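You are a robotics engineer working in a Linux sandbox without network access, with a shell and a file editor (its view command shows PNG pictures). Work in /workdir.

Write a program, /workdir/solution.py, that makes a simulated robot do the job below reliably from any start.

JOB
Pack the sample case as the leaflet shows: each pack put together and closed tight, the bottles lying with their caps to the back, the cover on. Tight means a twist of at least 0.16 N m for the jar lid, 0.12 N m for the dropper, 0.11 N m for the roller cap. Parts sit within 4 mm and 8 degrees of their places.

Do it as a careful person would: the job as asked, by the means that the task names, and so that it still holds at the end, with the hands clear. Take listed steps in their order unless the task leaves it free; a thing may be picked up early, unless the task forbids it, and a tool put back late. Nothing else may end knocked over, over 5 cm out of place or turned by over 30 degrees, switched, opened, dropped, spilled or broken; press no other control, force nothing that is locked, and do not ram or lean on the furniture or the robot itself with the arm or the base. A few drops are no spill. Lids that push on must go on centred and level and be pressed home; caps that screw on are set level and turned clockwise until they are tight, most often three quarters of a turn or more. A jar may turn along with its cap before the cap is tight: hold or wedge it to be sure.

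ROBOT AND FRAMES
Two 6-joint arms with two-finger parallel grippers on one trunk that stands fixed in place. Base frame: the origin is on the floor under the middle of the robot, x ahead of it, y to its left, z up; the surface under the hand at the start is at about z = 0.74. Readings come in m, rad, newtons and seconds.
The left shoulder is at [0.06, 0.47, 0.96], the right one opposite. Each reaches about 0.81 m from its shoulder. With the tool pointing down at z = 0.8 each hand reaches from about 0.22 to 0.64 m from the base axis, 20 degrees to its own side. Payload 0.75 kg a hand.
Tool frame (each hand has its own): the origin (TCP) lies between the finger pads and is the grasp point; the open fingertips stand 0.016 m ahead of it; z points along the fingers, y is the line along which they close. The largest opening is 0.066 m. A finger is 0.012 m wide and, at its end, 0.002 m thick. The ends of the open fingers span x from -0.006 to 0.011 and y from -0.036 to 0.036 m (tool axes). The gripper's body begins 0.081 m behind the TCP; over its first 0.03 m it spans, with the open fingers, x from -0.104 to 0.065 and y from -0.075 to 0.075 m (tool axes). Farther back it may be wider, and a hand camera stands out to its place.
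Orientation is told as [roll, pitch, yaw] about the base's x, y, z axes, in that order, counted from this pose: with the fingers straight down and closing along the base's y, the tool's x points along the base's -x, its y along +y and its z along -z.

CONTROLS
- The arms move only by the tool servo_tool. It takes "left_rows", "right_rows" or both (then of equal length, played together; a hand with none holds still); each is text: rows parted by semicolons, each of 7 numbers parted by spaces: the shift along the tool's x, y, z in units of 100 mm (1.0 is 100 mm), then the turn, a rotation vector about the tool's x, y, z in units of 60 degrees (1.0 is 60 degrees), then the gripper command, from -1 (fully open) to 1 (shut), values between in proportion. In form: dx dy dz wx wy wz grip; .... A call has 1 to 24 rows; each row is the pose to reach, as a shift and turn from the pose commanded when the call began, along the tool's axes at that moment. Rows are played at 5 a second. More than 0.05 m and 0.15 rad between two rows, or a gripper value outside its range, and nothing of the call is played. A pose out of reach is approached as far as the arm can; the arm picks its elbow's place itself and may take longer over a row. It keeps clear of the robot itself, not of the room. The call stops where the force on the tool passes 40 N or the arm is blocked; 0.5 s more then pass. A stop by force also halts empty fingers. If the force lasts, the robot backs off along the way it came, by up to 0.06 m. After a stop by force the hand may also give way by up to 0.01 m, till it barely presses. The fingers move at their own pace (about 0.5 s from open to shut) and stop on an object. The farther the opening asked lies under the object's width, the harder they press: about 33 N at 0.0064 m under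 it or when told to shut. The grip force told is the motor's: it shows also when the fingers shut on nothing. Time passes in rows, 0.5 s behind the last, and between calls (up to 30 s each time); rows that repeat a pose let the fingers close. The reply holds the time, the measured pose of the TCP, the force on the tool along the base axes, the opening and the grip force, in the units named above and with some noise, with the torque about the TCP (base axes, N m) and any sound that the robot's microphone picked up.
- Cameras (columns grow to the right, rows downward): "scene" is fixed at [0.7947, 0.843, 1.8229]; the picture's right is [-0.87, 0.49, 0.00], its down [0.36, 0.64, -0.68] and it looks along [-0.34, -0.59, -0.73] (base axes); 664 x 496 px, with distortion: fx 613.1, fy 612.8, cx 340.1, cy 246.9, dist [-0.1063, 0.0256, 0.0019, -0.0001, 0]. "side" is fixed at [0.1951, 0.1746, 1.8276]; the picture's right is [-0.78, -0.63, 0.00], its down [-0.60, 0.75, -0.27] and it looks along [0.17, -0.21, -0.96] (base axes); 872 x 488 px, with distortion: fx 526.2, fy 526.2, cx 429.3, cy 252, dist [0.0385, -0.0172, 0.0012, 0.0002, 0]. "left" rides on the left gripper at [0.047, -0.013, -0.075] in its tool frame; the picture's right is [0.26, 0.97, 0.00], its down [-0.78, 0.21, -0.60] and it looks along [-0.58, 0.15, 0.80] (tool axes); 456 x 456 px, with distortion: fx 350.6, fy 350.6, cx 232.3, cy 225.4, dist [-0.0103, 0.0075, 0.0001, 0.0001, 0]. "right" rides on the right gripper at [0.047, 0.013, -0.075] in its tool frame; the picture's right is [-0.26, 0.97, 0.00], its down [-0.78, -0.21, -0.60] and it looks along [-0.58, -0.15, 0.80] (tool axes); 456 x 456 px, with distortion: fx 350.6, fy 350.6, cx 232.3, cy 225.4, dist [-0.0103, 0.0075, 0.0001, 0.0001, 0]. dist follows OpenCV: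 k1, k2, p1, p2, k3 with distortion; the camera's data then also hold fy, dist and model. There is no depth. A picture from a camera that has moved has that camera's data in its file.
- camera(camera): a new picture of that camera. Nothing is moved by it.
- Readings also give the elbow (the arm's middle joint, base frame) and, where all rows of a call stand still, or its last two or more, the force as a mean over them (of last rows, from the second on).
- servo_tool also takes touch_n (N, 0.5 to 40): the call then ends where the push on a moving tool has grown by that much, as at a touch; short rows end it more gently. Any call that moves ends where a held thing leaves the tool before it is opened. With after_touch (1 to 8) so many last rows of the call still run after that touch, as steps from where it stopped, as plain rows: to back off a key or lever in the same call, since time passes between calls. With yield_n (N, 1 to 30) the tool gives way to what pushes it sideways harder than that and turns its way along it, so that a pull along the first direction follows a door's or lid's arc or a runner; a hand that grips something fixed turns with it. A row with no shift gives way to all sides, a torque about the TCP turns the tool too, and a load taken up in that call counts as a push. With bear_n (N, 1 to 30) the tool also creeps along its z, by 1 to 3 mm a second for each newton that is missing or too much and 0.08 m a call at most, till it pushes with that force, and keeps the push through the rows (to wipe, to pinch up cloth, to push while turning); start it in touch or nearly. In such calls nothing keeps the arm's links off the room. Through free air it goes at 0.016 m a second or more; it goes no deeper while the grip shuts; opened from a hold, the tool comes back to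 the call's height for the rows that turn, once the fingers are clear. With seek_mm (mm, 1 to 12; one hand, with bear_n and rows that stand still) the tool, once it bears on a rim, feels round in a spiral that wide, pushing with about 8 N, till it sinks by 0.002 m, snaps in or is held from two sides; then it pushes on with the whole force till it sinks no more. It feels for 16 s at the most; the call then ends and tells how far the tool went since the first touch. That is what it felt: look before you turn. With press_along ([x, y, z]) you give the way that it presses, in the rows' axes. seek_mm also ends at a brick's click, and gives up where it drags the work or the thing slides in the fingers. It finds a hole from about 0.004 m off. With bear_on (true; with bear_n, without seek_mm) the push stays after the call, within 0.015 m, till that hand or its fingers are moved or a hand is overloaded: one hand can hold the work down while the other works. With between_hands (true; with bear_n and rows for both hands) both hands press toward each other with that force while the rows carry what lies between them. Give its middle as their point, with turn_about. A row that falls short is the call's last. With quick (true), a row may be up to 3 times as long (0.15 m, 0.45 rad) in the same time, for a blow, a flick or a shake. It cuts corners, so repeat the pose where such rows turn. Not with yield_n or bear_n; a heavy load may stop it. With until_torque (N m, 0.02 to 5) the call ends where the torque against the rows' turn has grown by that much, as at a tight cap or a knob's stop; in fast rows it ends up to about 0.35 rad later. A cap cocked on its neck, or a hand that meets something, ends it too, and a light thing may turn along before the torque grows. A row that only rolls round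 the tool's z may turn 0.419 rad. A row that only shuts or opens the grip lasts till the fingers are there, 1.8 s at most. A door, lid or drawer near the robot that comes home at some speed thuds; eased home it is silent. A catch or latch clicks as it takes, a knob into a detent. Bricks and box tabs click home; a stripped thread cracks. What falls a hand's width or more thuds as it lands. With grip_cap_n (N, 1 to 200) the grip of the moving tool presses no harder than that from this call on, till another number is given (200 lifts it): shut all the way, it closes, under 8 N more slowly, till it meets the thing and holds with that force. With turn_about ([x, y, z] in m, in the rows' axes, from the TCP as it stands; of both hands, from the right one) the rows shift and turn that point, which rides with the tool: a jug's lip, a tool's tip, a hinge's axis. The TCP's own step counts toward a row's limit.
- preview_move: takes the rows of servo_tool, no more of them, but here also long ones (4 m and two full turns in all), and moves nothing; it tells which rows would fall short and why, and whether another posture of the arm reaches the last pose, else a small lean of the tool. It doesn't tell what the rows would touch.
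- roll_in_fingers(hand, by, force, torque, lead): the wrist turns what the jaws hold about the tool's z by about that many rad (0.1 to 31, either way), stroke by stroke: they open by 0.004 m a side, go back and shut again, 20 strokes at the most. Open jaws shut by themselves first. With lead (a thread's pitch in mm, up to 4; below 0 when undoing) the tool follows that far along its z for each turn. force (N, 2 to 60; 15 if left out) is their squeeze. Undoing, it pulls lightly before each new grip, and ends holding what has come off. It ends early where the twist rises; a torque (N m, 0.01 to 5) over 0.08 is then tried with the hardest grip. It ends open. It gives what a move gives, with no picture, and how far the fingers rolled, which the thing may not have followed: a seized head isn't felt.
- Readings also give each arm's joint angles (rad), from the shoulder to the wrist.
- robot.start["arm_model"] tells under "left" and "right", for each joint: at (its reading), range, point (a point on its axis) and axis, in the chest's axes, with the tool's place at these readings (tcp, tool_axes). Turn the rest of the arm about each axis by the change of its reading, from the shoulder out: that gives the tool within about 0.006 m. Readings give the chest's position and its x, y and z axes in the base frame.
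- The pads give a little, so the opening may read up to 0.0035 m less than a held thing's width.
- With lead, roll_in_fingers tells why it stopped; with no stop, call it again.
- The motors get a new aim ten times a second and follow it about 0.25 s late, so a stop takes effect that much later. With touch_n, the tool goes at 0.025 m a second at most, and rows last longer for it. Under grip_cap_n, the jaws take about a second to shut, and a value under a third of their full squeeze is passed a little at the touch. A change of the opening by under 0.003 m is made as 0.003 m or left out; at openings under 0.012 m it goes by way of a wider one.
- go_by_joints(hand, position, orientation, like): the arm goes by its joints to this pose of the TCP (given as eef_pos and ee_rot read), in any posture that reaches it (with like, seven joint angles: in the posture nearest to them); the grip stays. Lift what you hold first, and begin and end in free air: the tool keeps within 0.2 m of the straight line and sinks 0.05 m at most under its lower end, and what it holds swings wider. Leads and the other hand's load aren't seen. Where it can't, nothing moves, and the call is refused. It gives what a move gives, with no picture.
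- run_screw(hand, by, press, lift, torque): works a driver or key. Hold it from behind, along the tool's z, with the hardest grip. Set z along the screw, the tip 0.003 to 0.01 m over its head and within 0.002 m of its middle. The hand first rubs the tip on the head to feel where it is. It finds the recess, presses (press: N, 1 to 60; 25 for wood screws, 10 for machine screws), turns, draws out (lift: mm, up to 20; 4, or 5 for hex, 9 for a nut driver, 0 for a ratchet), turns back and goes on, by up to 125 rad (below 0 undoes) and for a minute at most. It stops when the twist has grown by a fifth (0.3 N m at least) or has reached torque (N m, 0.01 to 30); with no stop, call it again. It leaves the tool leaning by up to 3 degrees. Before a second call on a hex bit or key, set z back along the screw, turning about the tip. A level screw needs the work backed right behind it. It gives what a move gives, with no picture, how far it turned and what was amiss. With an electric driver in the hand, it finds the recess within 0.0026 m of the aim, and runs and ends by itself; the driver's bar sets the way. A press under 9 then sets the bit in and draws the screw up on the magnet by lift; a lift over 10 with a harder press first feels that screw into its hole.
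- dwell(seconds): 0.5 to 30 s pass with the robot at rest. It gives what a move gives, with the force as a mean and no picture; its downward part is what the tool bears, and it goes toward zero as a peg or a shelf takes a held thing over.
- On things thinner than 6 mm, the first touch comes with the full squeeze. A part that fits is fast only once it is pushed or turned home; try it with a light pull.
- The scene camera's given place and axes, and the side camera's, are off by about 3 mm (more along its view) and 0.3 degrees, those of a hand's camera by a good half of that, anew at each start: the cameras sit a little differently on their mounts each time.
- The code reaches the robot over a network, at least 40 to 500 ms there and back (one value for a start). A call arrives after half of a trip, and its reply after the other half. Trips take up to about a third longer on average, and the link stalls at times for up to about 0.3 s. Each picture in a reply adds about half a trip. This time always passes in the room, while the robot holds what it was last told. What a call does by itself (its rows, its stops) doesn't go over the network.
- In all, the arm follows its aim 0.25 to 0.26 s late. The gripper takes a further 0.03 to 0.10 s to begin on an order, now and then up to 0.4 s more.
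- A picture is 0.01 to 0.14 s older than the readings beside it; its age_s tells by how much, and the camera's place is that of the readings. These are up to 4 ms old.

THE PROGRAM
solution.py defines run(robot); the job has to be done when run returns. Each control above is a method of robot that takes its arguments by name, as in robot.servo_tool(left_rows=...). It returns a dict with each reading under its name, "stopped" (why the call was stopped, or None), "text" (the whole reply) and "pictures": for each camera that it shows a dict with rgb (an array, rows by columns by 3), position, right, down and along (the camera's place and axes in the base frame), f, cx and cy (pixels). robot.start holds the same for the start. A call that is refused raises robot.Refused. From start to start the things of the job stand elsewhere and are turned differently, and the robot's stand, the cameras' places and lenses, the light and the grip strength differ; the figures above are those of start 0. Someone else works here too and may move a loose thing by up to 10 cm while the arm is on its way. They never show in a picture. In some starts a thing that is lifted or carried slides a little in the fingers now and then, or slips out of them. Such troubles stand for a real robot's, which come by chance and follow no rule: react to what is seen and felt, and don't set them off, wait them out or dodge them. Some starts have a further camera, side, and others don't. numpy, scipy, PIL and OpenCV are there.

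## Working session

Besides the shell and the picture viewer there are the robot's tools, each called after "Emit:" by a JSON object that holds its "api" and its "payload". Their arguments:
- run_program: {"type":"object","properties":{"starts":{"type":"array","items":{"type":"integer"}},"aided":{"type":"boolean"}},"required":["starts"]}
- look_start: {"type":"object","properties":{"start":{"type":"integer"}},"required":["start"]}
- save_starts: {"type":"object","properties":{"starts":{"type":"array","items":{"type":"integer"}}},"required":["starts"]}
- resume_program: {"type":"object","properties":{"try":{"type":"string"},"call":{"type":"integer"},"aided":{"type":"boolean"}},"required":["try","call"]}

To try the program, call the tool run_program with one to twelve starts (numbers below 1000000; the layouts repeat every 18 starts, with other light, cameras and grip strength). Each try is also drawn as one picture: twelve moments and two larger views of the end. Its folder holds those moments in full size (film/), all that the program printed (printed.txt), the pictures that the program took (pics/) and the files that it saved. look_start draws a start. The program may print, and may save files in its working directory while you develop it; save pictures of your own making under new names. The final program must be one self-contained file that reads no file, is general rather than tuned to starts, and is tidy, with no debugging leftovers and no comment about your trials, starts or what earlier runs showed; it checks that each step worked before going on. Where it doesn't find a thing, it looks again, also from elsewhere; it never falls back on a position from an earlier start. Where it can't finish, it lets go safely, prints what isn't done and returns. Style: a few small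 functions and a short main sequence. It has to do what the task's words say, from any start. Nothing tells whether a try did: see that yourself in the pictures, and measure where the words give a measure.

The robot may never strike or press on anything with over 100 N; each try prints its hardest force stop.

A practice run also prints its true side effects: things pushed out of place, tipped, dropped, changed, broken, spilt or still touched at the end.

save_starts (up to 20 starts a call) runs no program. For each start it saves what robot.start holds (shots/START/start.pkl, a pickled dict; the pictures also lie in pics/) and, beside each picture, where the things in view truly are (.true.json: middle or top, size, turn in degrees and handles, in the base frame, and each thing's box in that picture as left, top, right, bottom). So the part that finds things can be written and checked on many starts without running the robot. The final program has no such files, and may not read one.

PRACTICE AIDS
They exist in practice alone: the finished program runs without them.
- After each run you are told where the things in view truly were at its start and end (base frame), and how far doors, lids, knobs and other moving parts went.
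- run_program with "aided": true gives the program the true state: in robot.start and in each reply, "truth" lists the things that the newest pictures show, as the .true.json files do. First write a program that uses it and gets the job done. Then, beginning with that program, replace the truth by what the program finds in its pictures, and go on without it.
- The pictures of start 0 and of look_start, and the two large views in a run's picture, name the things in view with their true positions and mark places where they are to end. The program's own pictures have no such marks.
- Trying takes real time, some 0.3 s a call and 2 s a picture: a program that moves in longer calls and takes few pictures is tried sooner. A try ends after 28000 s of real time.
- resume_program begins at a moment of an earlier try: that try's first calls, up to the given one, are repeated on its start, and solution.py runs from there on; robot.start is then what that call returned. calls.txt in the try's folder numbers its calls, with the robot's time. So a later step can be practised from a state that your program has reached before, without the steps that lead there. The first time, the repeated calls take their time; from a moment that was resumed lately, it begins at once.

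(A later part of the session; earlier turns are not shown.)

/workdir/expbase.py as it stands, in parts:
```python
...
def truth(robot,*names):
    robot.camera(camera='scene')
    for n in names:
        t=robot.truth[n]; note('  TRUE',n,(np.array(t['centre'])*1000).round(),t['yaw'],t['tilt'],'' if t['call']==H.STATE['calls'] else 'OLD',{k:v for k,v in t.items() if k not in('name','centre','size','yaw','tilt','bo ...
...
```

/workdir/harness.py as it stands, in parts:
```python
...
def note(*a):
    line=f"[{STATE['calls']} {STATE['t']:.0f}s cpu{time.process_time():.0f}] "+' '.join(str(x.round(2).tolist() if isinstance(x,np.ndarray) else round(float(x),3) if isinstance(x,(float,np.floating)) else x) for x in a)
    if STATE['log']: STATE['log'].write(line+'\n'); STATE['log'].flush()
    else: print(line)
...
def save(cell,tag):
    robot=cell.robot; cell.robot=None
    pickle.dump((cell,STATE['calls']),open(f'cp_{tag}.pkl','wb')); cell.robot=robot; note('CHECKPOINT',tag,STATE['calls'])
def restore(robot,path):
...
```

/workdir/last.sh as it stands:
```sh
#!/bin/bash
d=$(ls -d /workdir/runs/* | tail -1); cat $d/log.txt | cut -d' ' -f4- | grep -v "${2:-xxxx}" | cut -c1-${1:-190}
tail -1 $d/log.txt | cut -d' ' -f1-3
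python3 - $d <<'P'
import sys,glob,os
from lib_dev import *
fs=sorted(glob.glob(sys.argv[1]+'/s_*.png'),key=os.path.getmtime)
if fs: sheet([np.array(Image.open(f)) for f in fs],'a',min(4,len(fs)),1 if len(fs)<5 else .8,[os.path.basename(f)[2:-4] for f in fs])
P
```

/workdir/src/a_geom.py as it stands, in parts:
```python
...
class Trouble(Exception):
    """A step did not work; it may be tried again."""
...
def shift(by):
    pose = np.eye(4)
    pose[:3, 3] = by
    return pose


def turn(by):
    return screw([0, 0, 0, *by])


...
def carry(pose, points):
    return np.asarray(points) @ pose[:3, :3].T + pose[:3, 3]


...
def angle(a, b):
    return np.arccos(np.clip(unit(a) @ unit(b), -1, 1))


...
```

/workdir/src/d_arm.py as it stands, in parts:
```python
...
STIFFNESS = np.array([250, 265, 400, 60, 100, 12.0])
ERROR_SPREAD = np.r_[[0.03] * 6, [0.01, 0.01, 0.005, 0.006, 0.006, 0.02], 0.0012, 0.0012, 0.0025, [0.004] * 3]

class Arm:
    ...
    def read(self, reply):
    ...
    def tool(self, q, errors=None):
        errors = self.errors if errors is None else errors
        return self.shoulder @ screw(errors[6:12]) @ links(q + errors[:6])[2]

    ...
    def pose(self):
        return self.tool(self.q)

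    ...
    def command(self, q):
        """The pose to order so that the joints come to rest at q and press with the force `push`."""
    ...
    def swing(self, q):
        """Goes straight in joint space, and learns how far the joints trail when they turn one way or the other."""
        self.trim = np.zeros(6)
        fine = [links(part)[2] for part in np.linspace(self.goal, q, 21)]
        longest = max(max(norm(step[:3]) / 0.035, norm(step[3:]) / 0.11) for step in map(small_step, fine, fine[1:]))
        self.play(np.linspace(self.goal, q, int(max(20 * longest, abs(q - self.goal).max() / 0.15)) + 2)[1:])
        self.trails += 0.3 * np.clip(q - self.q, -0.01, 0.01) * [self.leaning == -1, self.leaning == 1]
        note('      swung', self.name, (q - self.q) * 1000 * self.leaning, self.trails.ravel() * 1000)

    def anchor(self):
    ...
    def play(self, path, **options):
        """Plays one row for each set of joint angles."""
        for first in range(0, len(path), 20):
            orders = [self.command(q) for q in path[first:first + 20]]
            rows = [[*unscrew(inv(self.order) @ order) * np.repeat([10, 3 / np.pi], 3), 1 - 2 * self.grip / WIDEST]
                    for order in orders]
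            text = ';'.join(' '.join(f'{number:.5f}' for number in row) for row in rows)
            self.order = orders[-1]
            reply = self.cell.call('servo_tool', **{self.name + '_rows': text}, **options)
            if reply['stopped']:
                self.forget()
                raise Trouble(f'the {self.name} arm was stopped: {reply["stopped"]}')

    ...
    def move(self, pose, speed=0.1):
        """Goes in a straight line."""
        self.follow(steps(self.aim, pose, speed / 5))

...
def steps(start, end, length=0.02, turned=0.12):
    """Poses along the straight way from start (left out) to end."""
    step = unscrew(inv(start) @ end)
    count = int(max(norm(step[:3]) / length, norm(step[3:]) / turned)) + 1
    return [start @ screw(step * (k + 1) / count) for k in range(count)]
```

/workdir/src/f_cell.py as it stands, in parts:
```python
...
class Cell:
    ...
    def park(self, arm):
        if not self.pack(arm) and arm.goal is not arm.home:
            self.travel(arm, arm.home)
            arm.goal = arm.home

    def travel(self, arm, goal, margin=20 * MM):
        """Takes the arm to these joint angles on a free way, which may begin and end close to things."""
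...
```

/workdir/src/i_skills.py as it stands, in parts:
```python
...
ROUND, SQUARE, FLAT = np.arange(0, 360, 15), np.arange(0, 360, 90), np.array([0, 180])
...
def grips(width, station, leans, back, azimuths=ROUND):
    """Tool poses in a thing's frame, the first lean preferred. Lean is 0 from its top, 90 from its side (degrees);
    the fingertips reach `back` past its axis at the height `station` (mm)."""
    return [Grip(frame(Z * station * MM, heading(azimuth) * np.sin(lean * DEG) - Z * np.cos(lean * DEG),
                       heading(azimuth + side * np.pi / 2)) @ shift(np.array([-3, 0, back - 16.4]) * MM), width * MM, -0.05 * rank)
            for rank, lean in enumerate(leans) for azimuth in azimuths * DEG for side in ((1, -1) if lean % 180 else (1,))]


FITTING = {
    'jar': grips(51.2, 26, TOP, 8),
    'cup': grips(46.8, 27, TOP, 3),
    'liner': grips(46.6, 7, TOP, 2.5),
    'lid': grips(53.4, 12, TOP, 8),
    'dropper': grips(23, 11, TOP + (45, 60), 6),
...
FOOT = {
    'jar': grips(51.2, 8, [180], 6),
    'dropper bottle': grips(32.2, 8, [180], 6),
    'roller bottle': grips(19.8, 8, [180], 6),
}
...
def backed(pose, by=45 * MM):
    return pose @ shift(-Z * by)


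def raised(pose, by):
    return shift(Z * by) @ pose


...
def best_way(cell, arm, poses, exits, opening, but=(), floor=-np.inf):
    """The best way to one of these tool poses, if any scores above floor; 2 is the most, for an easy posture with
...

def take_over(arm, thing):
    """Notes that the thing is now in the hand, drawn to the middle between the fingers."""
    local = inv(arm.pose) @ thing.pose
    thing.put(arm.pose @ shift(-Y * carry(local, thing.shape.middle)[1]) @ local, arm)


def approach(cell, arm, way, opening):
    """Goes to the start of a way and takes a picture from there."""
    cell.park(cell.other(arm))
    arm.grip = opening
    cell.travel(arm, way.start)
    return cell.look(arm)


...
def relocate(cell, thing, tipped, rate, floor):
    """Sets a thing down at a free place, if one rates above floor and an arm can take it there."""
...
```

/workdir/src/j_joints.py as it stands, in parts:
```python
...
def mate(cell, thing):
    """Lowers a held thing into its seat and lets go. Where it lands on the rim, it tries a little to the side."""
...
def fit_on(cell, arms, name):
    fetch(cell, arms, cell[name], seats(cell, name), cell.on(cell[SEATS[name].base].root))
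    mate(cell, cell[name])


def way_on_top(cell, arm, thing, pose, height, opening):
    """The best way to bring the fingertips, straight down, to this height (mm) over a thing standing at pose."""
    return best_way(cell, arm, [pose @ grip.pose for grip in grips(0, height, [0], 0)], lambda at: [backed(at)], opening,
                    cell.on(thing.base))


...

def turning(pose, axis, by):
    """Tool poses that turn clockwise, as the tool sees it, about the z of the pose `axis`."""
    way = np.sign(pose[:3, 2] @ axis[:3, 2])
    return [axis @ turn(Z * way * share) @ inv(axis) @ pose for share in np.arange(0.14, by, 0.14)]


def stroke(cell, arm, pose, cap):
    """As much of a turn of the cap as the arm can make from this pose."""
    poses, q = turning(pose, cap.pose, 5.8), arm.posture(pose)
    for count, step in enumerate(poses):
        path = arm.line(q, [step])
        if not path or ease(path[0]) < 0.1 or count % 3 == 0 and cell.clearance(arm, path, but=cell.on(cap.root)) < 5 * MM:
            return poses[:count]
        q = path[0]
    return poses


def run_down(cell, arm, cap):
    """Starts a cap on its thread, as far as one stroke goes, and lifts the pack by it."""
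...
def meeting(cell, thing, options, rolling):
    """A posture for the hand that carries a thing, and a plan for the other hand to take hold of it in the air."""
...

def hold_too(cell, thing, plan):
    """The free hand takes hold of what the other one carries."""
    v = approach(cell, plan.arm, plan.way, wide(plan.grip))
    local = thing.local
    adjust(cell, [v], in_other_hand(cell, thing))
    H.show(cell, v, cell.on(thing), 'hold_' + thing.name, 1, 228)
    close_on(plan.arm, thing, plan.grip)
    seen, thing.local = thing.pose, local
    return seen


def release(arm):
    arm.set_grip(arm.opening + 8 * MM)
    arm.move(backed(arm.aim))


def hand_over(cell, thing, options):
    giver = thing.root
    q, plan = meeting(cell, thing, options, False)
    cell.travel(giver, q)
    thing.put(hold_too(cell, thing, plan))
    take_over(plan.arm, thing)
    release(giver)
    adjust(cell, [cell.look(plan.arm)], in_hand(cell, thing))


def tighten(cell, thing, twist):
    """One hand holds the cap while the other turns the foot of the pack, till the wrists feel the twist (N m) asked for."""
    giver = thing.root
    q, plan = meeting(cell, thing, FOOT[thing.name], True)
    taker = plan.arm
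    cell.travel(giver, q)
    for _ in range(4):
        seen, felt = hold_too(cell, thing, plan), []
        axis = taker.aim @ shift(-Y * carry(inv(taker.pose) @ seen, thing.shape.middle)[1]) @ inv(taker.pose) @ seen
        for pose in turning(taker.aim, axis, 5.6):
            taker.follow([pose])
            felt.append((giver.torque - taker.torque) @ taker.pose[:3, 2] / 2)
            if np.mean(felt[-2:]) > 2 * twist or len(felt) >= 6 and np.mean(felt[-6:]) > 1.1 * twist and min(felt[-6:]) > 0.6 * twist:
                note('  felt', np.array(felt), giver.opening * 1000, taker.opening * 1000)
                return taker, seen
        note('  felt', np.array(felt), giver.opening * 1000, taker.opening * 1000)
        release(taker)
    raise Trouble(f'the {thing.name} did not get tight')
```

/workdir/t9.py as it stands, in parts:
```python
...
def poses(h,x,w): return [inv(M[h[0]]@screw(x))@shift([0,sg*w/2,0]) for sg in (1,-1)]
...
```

```bash
cd /workdir && python3 - <<'E'
p='src/d_arm.py'; s=open(p).read()
s=s.replace("""        self.play(np.linspace(self.goal, q, int(max(20 * longest, abs(q - self.goal).max() / 0.15)) + 2)[1:])
""","""        count = int(max(20 * longest, abs(q - self.goal).max() / 0.15)) + 1
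        self.play([q + (self.goal - q) * left / count for left in [*range(count - 1, 0, -1), 0.4, 0.1, 0]])
""")
a=s.index("        for first in range(0, len(path), 20):"); b=s.index("            rows = [[*unscrew")
s=s[:a]+"""        poses = [self.order]
        for q in path:
            poses += steps(poses[-1], self.command(q), 0.047, 0.142)
        for first in range(1, len(poses), 24):
            orders = poses[first:first + 24]
"""+s[b:]
s=s.replace('"""Plays one row for each set of joint angles."""','"""Plays a row for each set of joint angles, and more where one would be too long."""')
open(p,'w').write(s)
E
```

```text
(no output)
```

Emit:
{"api": "run_program", "payload": {"starts": [9], "aided": true}}

```text
start 9: the program ran to its end; ended at 351 s after 235 calls; force stops 0; side effects: case lid is still touched; picture: runs/032_start9/film.png
truly, at the start (base frame, m): cream jar middle [0.297, 0.413, 0.766], turned -32.0 degrees; inner cup middle [0.513, 0.192, 0.764], turned 48.0 degrees; jar liner middle [0.289, 0.138, 0.754], turned -60.0 degrees; dropper bottle middle [0.392, -0.149, 0.788], turned 37.0 degrees; roller bottle middle [0.264, -0.253, 0.781], turned 116.0 degrees; perfume bottle middle [0.311, -0.074, 0.791], turned 41.0 degrees; powder compact middle [0.287, -0.409, 0.759], turned -12.0 degrees; case cover middle [0.455, 0.382, 0.787], turned 88.0 degrees; jar lid middle [0.297, 0.037, 0.758], turned 128.0 degrees; dropper middle [0.487, -0.18, 0.809], turned -90.0 degrees; roller insert middle [0.516, -0.368, 0.757], turned 38.0 degrees; roller cap middle [0.344, -0.417, 0.76], turned 4.0 degrees; perfume cap middle [0.453, -0.401, 0.763], turned 29.0 degrees; dropper hanger middle [0.487, -0.18, 0.782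], turned -90.0 degrees; kitting board middle [0.402, 0.02, 0.745], turned -90.0 degrees; sample case middle [0.447, 0.02, 0.763], turned -90.0 degrees
truly, at the end (base frame, m): cream jar middle [0.281, -0.014, 1.032], turned -173.0 degrees; inner cup middle [0.28, -0.011, 1.031], turned 18.0 degrees; jar liner middle [0.276, 0.0, 1.033], turned 8.0 degrees; dropper bottle middle [0.392, -0.149, 0.788], turned 37.0 degrees; roller bottle middle [0.264, -0.253, 0.781], turned 116.0 degrees; perfume bottle middle [0.311, -0.074, 0.791], turned 41.0 degrees; powder compact middle [0.287, -0.409, 0.759], turned -12.0 degrees; case cover middle [0.455, 0.382, 0.787], turned 88.0 degrees; jar lid middle [0.276, -0.001, 1.034], turned 6.0 degrees; dropper middle [0.487, -0.18, 0.809], turned -90.0 degrees; roller insert middle [0.516, -0.368, 0.757], turned 38.0 degrees; roller cap middle [0.344, -0.417, 0.76], turned 4.0 degrees; perfume cap middle [0.453, -0.401, 0.763], turned 29.0 degrees; kitting board middle [0.402, 0.02, 0.745], turned -90.0 degrees; sample case middle [0.447, 0.02, 0.763], turned -90.0 degrees; dropper hanger middle [0.487, -0.18, 0.782], turned -90.0 degrees
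```

```bash
cd /workdir; ./last.sh 330 'swung\|adjust'; grep swung runs/032_start9/log.txt | grep left | cut -d' ' -f11-17 | tail -12;  grep swung runs/032_start9/log.txt | tail -2
```

```text
calibrated left [-7.5, -8.2, -1.7, 25.5, -4.6, 25.6, -0.8, -0.9, -0.2, 4.9, 3.6, -3.3, 0.2, 1.2, 2.0, -3.3, -0.0, 0.6] [np.float64(0.73), np.float64(0.58), np.float64(0.7), np.float64(0.71), np.float64(0.72), np.float64(0.68), np.float64(0.62), np.float64(0.6)] [1.3, 1.2, 2.3, 0.4, 0.5, 1.0, 1.0, 1.5, 3.0]
calibrated right [-1.7, -3.7, -1.2, 12.5, 21.8, 10.8, 4.7, -2.3, -0.0, -1.3, 1.5, -0.8, 0.5, -0.6, -3.0, 0.9, 1.9, -0.1] [np.float64(0.68), np.float64(0.66), np.float64(0.66), np.float64(0.67), np.float64(0.73), np.float64(0.71), np.float64(0.7), np.float64(0.69)] [1.0, 1.2, 1.2, 0.8, 1.0, 2.0, 1.0, 1.2, 0.6]
CHECKPOINT cal 61
CHECKPOINT cal 61
grasp jar left 1.913 [-0.23, 0.12, 0.74, -0.02, 0.9, 0.02]
  closed on jar 51.0 [-0.17, -0.73, 0.64]
    lowered [0.16, -0.59, -3.16] 3.158
  TRUE jar [480.0, 104.0, 778.0] 150.0 0  
[481.14, 103.76, 778.02]
grasp cup left 1.909 [-0.61, 0.66, -0.21, 0.14, 1.03, 2.1]
  closed on cup 45.3 [-2.33, -0.25, 0.46]
    lowered [-0.87, 1.51, -6.86] 6.86
  TRUE cup [482.0, 103.0, 781.0] 14.0 0  
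[480.56, 103.99, 781.03]
grasp liner left 1.913 [-0.96, 0.55, 0.08, -0.01, 1.13, 0.04]
  closed on liner 45.4 [-0.46, -1.41, 1.69]
    lowered [-0.17, 0.14, -4.89] 4.886
  TRUE liner [481.0, 104.0, 793.0] 163.0 0  
[481.7, 103.01, 793.08]
grasp lid left 1.909 [-1.14, 0.74, -0.27, 0.14, 1.21, 0.97]
  closed on lid 53.0 [0.23, -0.37, -0.06]
    lowered [-0.36, -0.09, -2.43] 2.434
  TRUE lid [482.0, 104.0, 798.0] 58.0 0  
[481.24, 104.15, 798.09]
CHECKPOINT lidon 178
grasp lid left 1.909 [-0.65, 0.7, -0.35, -0.15, 1.09, -2.47]
  closed on lid 52.3 [-0.54, 1.0, 0.46]
  stroke 312
  TRUE jar [483.0, 104.0, 821.0] 85.0 0  
  TRUE lid [483.0, 104.0, 838.0] 106.0 0  
CHECKPOINT lifted 196
meeting 281 1.885 [-0.91, 0.12, 0.53, -2.2, 0.69, 0.88] [0.61, 0.38, 0.5, 1.9, 1.49, -2.63]
  closed on jar 50.6 [-0.55, -1.05, -0.08]
  felt [0.04, 0.09, 0.04, 0.07, 0.04, 0.02, 0.05, 0.05, 0.05, 0.03, 0.05, 0.06, 0.07, 0.04, 0.03, 0.07, 0.06, 0.08, 0.09, 0.08, 0.06, 0.09, 0.2, 0.25, 0.31, 0.55] 52.5 50.1
  TRUE jar [281.0, -14.0, 1032.0] -173.0 80  
  TRUE lid [277.0, -1.0, 1034.0] 7.0 80  
CHECKPOINT tight 235
[235 351s cpu19]
left [-0.85, 4.2, 2.21, -6.04, -1.48, -1.75]
left [4.84, 0.56, 3.01, -3.04, -1.4, -1.8]
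left [0.06, 1.01, -4.58, -3.97, -0.49, 3.16]
left [0.21, -1.58, -1.86, -3.08, 0.35, -1.5]
left [-0.42, -5.27, -1.32, 0.24, 1.89, -1.63]
left [2.68, -1.08, -1.3, -2.69, 4.25, 1.71]
left [-0.96, -1.7, 0.88, -2.85, -1.62, -3.88]
left [0.03, 5.41, -7.8, -3.92, -5.48, -3.52]
left [2.42, 1.65, 7.92, 0.34, -2.16, 4.84]
left [-1.87, -0.4, -3.55, -0.37, 0.26, 0.73]
left [-0.07, -0.53, -0.22, 1.35, 0.11, -3.42]
left [-0.73, 1.55, 1.38, 4.25, -5.54, -6.02]
[198 310s cpu19]       swung left [-0.73, 1.55, 1.38, 4.25, -5.54, -6.02] [0.32, -2.81, -0.13, -0.93, 1.17, 4.29, 0.51, 2.47, 0.74, -0.63, -5.15, -0.23]
[200 319s cpu19]       swung right [-0.41, -0.44, -1.71, -1.58, -1.14, -2.01] [0.05, 0.57, -0.67, -1.78, 0.94, 0.49, 1.16, -0.41, -0.13, 3.58, -0.49, 1.35]
```

```bash
cd /workdir
python3 - <<'E'
p='src/d_arm.py'; s=open(p).read()
s=s.replace("""        self.trails += 0.3 * np.clip(q - self.q, -0.01, 0.01) * [self.leaning == -1, self.leaning == 1]
        note('      swung', self.name, (q - self.q) * 1000 * self.leaning, self.trails.ravel() * 1000)
""","""        self.trails += LEARNING * np.clip(q - self.q, -0.01, 0.01) * [self.leaning == -1, self.leaning == 1]
""")
s=s.replace("ERROR_SPREAD =","LEARNING = np.array([0.1, 0.25, 0.15, 0, 0, 0])\nERROR_SPREAD =")
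open(p,'w').write(s)
p='src/j_joints.py'; s=open(p).read()
a=s.index("def tighten(")
s=s[:a]+'''def twist_tight(arm, giver, axis, twist):
    """Turns in short steps till the two wrists feel clearly more than this twist, or slip at a little more."""
    felt, turned, start = [0.0] * 6, 0.0, arm.aim
    while turned < 5.6:
        turned += 0.06 if felt[-1] > twist + 0.03 else 0.14
        arm.move(turned_about(axis, turned, start))
        felt.append((giver.torque - arm.torque) @ arm.pose[:3, 2] / 2)
        if np.mean(felt[-2:]) > twist + 0.12 or np.mean(felt[-6:]) > twist + 0.02 and min(felt[-6:]) > 0.7 * twist:
            break
    note('  felt', np.array(felt[6:]), giver.opening * 1000, arm.opening * 1000)
    return turned < 5.6


def tighten(cell, thing, twist):
    """One hand holds the cap while the other turns the foot of the pack; both hold it afterwards."""
    giver = thing.root
    q, plan = meeting(cell, thing, FOOT[thing.name], True)
    taker = plan.arm
    cell.travel(giver, q)
    for _ in range(4):
        local = centred(inv(taker.pose) @ hold_too(cell, thing, plan), thing)
        if twist_tight(taker, giver, taker.aim @ local, twist):
            return taker, local
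        release(taker)
    raise Trouble(f'the {thing.name} did not get tight')
'''
s=s.replace("centred(inv(taker.pose) @ hold_too(cell, thing, plan), thing)","hold_too(cell, thing, plan)")
a=s.index("def turning("); b=s.index("def stroke(")
s=s[:a]+'''def turned_about(axis, by, tool):
    """The tool's pose after a turn, clockwise as the tool sees it, about the z of the pose `axis`."""
    return axis @ turn(Z * np.sign(tool[:3, 2] @ axis[:3, 2]) * by) @ inv(axis) @ tool


def turning(tool, axis, by):
    return [turned_about(axis, share, tool) for share in np.arange(0.14, by, 0.14)]


'''+s[b:]
s=s.replace('''    """The free hand takes hold of what the other one carries."""''','''    """The free hand takes hold of what the other one carries; gives the thing's pose in that hand."""''')
s=s.replace("    seen, thing.local = thing.pose, local\n    return seen","    held, thing.local = centred(plan.arm, thing), local\n    return held")
s=s.replace("""    thing.put(hold_too(cell, thing, plan))
    take_over(plan.arm, thing)
""","""    thing.parent, thing.local = plan.arm, hold_too(cell, thing, plan)
""")
open(p,'w').write(s)
p='src/i_skills.py'; s=open(p).read()
a=s.index("def take_over("); b=s.index("def approach(")
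s=s[:a]+'''def centred(arm, thing):
    """The pose in the hand of a thing that the fingers have drawn to the middle between them."""
    local = inv(arm.pose) @ thing.pose
    return shift(-Y * carry(local, Z * np.clip((PADS - local[:3, 3]) @ local[:3, 2], 0, 0.08))[1]) @ local


'''+s[b:]
s=s.replace("    take_over(arm, thing)\n","    thing.parent, thing.local = arm, centred(arm, thing)\n")
open(p,'w').write(s)
E
cat > src/k_job.py <<'E'


# ---------------------------------------------------------------- the job

def stand_ready(cell, bottle):
    """Stands a bottle where the right hand can work on its neck, from above and from the side."""
    def rate(pose):
        ways = [way_on_top(cell, cell.right, bottle, pose, height, 44 * MM) for height in (65, 125)]
        ways.append(best_way(cell, cell.right, [pose @ grip.pose for grip in grips(0, 70, [60], 6, ROUND[::2])],
                             lambda at: [raised(at, 40 * MM), backed(at)], 30 * MM, cell.on(bottle)))
        return min(way.score if way else 0 for way in ways)

    score = 0 if angle(bottle.pose[:3, 2], Z) > 3 * DEG else rate(bottle.pose)
    note('stand_ready', bottle.name, score)
    if score < 1.1 and not relocate(cell, bottle, 0, rate, score + 0.3) and score < 0.4:
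        raise Trouble(f'found no place to stand the {bottle.name}')


def screw_on(cell, arm, cap, twist, home):
    pack = cap.parent
    run_down(cell, arm, cap)
    taker, local = tighten(cell, pack, twist)
    cap.local = shift(Z * home * MM)
    if pack.name == 'jar':
        release(taker)
    else:
        pack.parent, pack.local = taker, local
        release(arm)
        hand_over(cell, pack, FITTING[pack.name])
    mate(cell, pack)
E
cat > exp.py <<'E'
def go(robot):
    cell=H.restore(robot,'032_start9/cp_tight.pkl'); L,R=cell.left,cell.right
    for a in cell.arms: a.trails[:,3:]=0
    mate(cell,cell['jar']); truth(robot,'jar','lid'); cell.park(L); H.save(cell,'jar')
    stand_ready(cell,cell['dropper bottle'])
    fit_on(cell,[R],'dropper'); truth(robot,'dropper','dropper bottle'); H.save(cell,'dropperon')
    screw_on(cell,R,cell['dropper'],.12,61); truth(robot,'dropper','dropper bottle'); H.save(cell,'dropper')
E
```

```text
(no output)
```

Emit:
{"api": "resume_program", "payload": {"try": "032_start9", "call": 235, "aided": true}}

```text
start 9: the program ran to its end; ended at 590 s after 167 calls; force stops 0; side effects: none; picture: runs/033_start9/film.png
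truly, at the start (base frame, m): cream jar middle [0.297, 0.413, 0.766], turned -32.0 degrees; inner cup middle [0.513, 0.192, 0.764], turned 48.0 degrees; jar liner middle [0.289, 0.138, 0.754], turned -60.0 degrees; dropper bottle middle [0.392, -0.149, 0.788], turned 37.0 degrees; roller bottle middle [0.264, -0.253, 0.781], turned 116.0 degrees; perfume bottle middle [0.311, -0.074, 0.791], turned 41.0 degrees; powder compact middle [0.287, -0.409, 0.759], turned -12.0 degrees; case cover middle [0.455, 0.382, 0.787], turned 88.0 degrees; jar lid middle [0.297, 0.037, 0.758], turned 128.0 degrees; dropper middle [0.487, -0.18, 0.809], turned -90.0 degrees; roller insert middle [0.516, -0.368, 0.757], turned 38.0 degrees; roller cap middle [0.344, -0.417, 0.76], turned 4.0 degrees; perfume cap middle [0.453, -0.401, 0.763], turned 29.0 degrees; dropper hanger middle [0.487, -0.18, 0.782], turned -90.0 degrees; kitting board middle [0.402, 0.02, 0.745], turned -90.0 degrees; sample case middle [0.447, 0.02, 0.763], turned -90.0 degrees
truly, at the end (base frame, m): cream jar middle [0.48, 0.103, 0.778], turned -55.0 degrees; inner cup middle [0.481, 0.102, 0.781], turned 175.0 degrees; jar liner middle [0.481, 0.102, 0.793], turned 124.0 degrees; dropper bottle middle [0.431, 0.037, 0.779], turned 90.0 degrees; roller bottle middle [0.264, -0.253, 0.781], turned 116.0 degrees; perfume bottle middle [0.311, -0.074, 0.791], turned 41.0 degrees; powder compact middle [0.287, -0.409, 0.759], turned -12.0 degrees; case cover middle [0.455, 0.382, 0.787], turned 88.0 degrees; jar lid middle [0.48, 0.103, 0.793], turned 124.0 degrees; dropper middle [0.45, 0.037, 0.779], turned 90.0 degrees; roller insert middle [0.516, -0.368, 0.757], turned 38.0 degrees; roller cap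 middle [0.344, -0.417, 0.76], turned 4.0 degrees; perfume cap middle [0.453, -0.401, 0.763], turned 29.0 degrees; sample case middle [0.446, 0.018, 0.763], turned -90.0 degrees; kitting board middle [0.402, 0.02, 0.745], turned -90.0 degrees; dropper hanger middle [0.487, -0.18, 0.782], turned -90.0 degrees
```

```bash
cd /workdir; ./last.sh 330
```

```text
  adjust ('jar', [2.2, -0.0, -4.8, -0.0, 2.4, 0.1], 0.37) ('case', [0.4, -0.8, 0.0, 0.0, -0.0, -0.1], 0.66) [58, 0, 57, 124, 216]
  adjust ('jar', [-0.3, -0.1, 0.0, -0.1, -1.2, -0.1], 0.63) ('case', [-0.2, 0.1, 0.0, 0.0, 0.0, 0.0], 0.69) [0, 0, 0, 122, 169]
    lowered [-0.17, -0.45, -3.24] 3.236
  TRUE jar [481.0, 104.0, 778.0] -55.0 0  
  TRUE lid [481.0, 104.0, 793.0] 124.0 0  
CHECKPOINT jar 257
stand_ready dropper bottle 1.855
grasp dropper right 1.344 [0.6, 0.64, -0.34, -0.01, 1.26, 1.64]
  adjust ('dropper', [0.5, -1.0, 0.0, 0.0, 0.0, -0.0], 0.58) [124]
  closed on dropper 21.8 [-0.06, -0.26, 0.78]
  adjust ('dropper', [0.6, -0.2, -1.6, -0.1, -0.4, 0.0], 0.58) [179]
  adjust ('dropper', [0.2, 0.1, -0.6, -0.0, -0.2, 0.0], 0.58) ('dropper bottle', [0.2, -0.6, 0.0, 0.0, 0.0, 0.1], 0.51) [179, 169]
  adjust ('dropper', [0.3, -0.1, 0.1, 0.0, -0.1, -0.0], 0.58) ('dropper bottle', [-0.1, 0.1, 0.0, 0.0, 0.0, 0.0], 0.5) [179, 168]
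    lowered [0.14, -1.38, -4.71] 4.707
  TRUE dropper [392.0, -147.0, 812.0] -83.0 0  
  TRUE dropper bottle [392.0, -147.0, 788.0] 37.0 0  
CHECKPOINT dropperon 299
grasp dropper right 1.902 [0.82, 0.34, 0.18, -0.11, 0.88, -2.66]
  adjust ('dropper bottle', [-0.6, 1.5, 0.0, 0.0, 0.0, 0.1], 0.47) [82, 149]
  closed on dropper 22.2 [-1.87, -2.01, -0.69]
  stroke 328
  adjust ('dropper bottle', [-0.3, -0.1, -2.7, -0.6, 0.3, -0.1], 0.7) [70, 130]
meeting 59 1.949 [0.76, 0.32, 0.55, 2.32, 0.92, -0.5] [-0.46, 0.71, 0.15, -1.82, 1.61, -2.64]
  adjust ('dropper bottle', [0.7, 0.9, -0.7, -0.2, 0.1, 0.1], 0.54) [117, 0]
  closed on dropper bottle 32.0 [-1.11, 0.43, 0.5]
  felt [0.06, 0.02, 0.02, 0.02, 0.03, 0.06, 0.04, 0.05, 0.01, 0.06, 0.04, 0.05, 0.05, 0.04, 0.03, 0.0, 0.06, 0.02, 0.05, 0.02, 0.05, 0.02, 0.02, 0.02, -0.0, 0.03, 0.05, 0.03, 0.05, 0.08, 0.15, 0.15, 0.21, 0.19, 0.18, 0.13] 21.8 31.7
meeting 65 1.7 [-0.71, 0.7, 0.19, -2.38, 1.37, 2.38] [1.31, 0.68, -0.64, -0.91, 1.65, -0.41]
  adjust ('dropper bottle', [-1.9, -1.2, -0.3, -0.2, -0.1, -0.2], 0.63) [68, 48]
  closed on dropper bottle 31.7 [-1.16, 0.22, 2.83]
  adjust ('dropper bottle', [0.5, -0.2, 0.5, -0.1, 2.2, 0.5], 0.42) [79, 48]
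  adjust ('dropper bottle', [-1.7, -0.0, 1.2, -0.2, -1.2, 0.9], 0.4) ('case', [-0.2, 0.1, 0.0, -0.0, -0.0, 0.7], 0.58) [80, 33, 49, 15, 0, 0, 76]
  adjust ('dropper bottle', [0.5, 0.0, -0.5, -0.0, -0.1, 0.2], 0.46) ('case', [0.2, 0.2, 0.0, -0.0, -0.0, 0.0], 0.66) [77, 48, 64, 2, 0, 0, 75]
    lowered [0.03, -1.58, -4.16] 11.491
  TRUE dropper [450.0, 37.0, 779.0] 90.0 90  
  TRUE dropper bottle [431.0, 37.0, 779.0] 90.0 90  
CHECKPOINT dropper 402
[402 590s cpu6]
```

View /workdir/view/a.png

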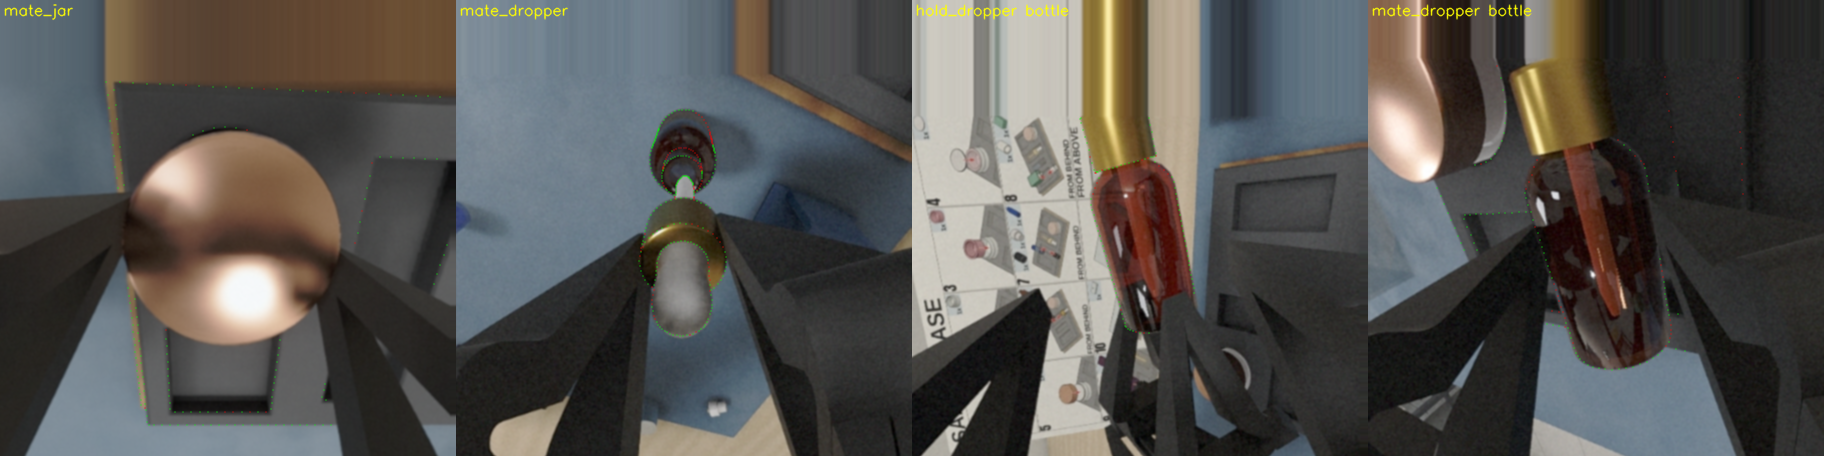

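```bash
cd /workdir; ls; wc -l src/*.py harness.py expbase.py exp.py
```

```text
__pycache__
cal005.pkl
casefits.pkl
collect1.py
devrob.py
devvis.py
exp.py
exp_cap.py
exp_jar.py
expbase.py
fitkin.py
harness.py
kin.py
last.sh
lib_dev.py
off.py
p1.py
pics
plot.py
rect.py
runs
sfm.py
shots
solution.py
src
start0
t1.py
t10.py
t11.py
t12.py
t13.py
t14.py
t15.py
t16.py
t17.py
t18.py
t19.py
t2.py
t3.py
t4.py
t5.py
t6.py
t7.py
t8.py
t9.py
view
  152 src/a_geom.py
   77 src/b_kin.py
  128 src/c_vision.py
  169 src/d_arm.py
   77 src/e_things.py
  131 src/f_cell.py
  100 src/g_calib.py
   70 src/h_measure.py
  261 src/i_skills.py
  228 src/j_joints.py
   30 src/k_job.py
   84 harness.py
   32 expbase.py
    7 exp.py
 1546 total
```

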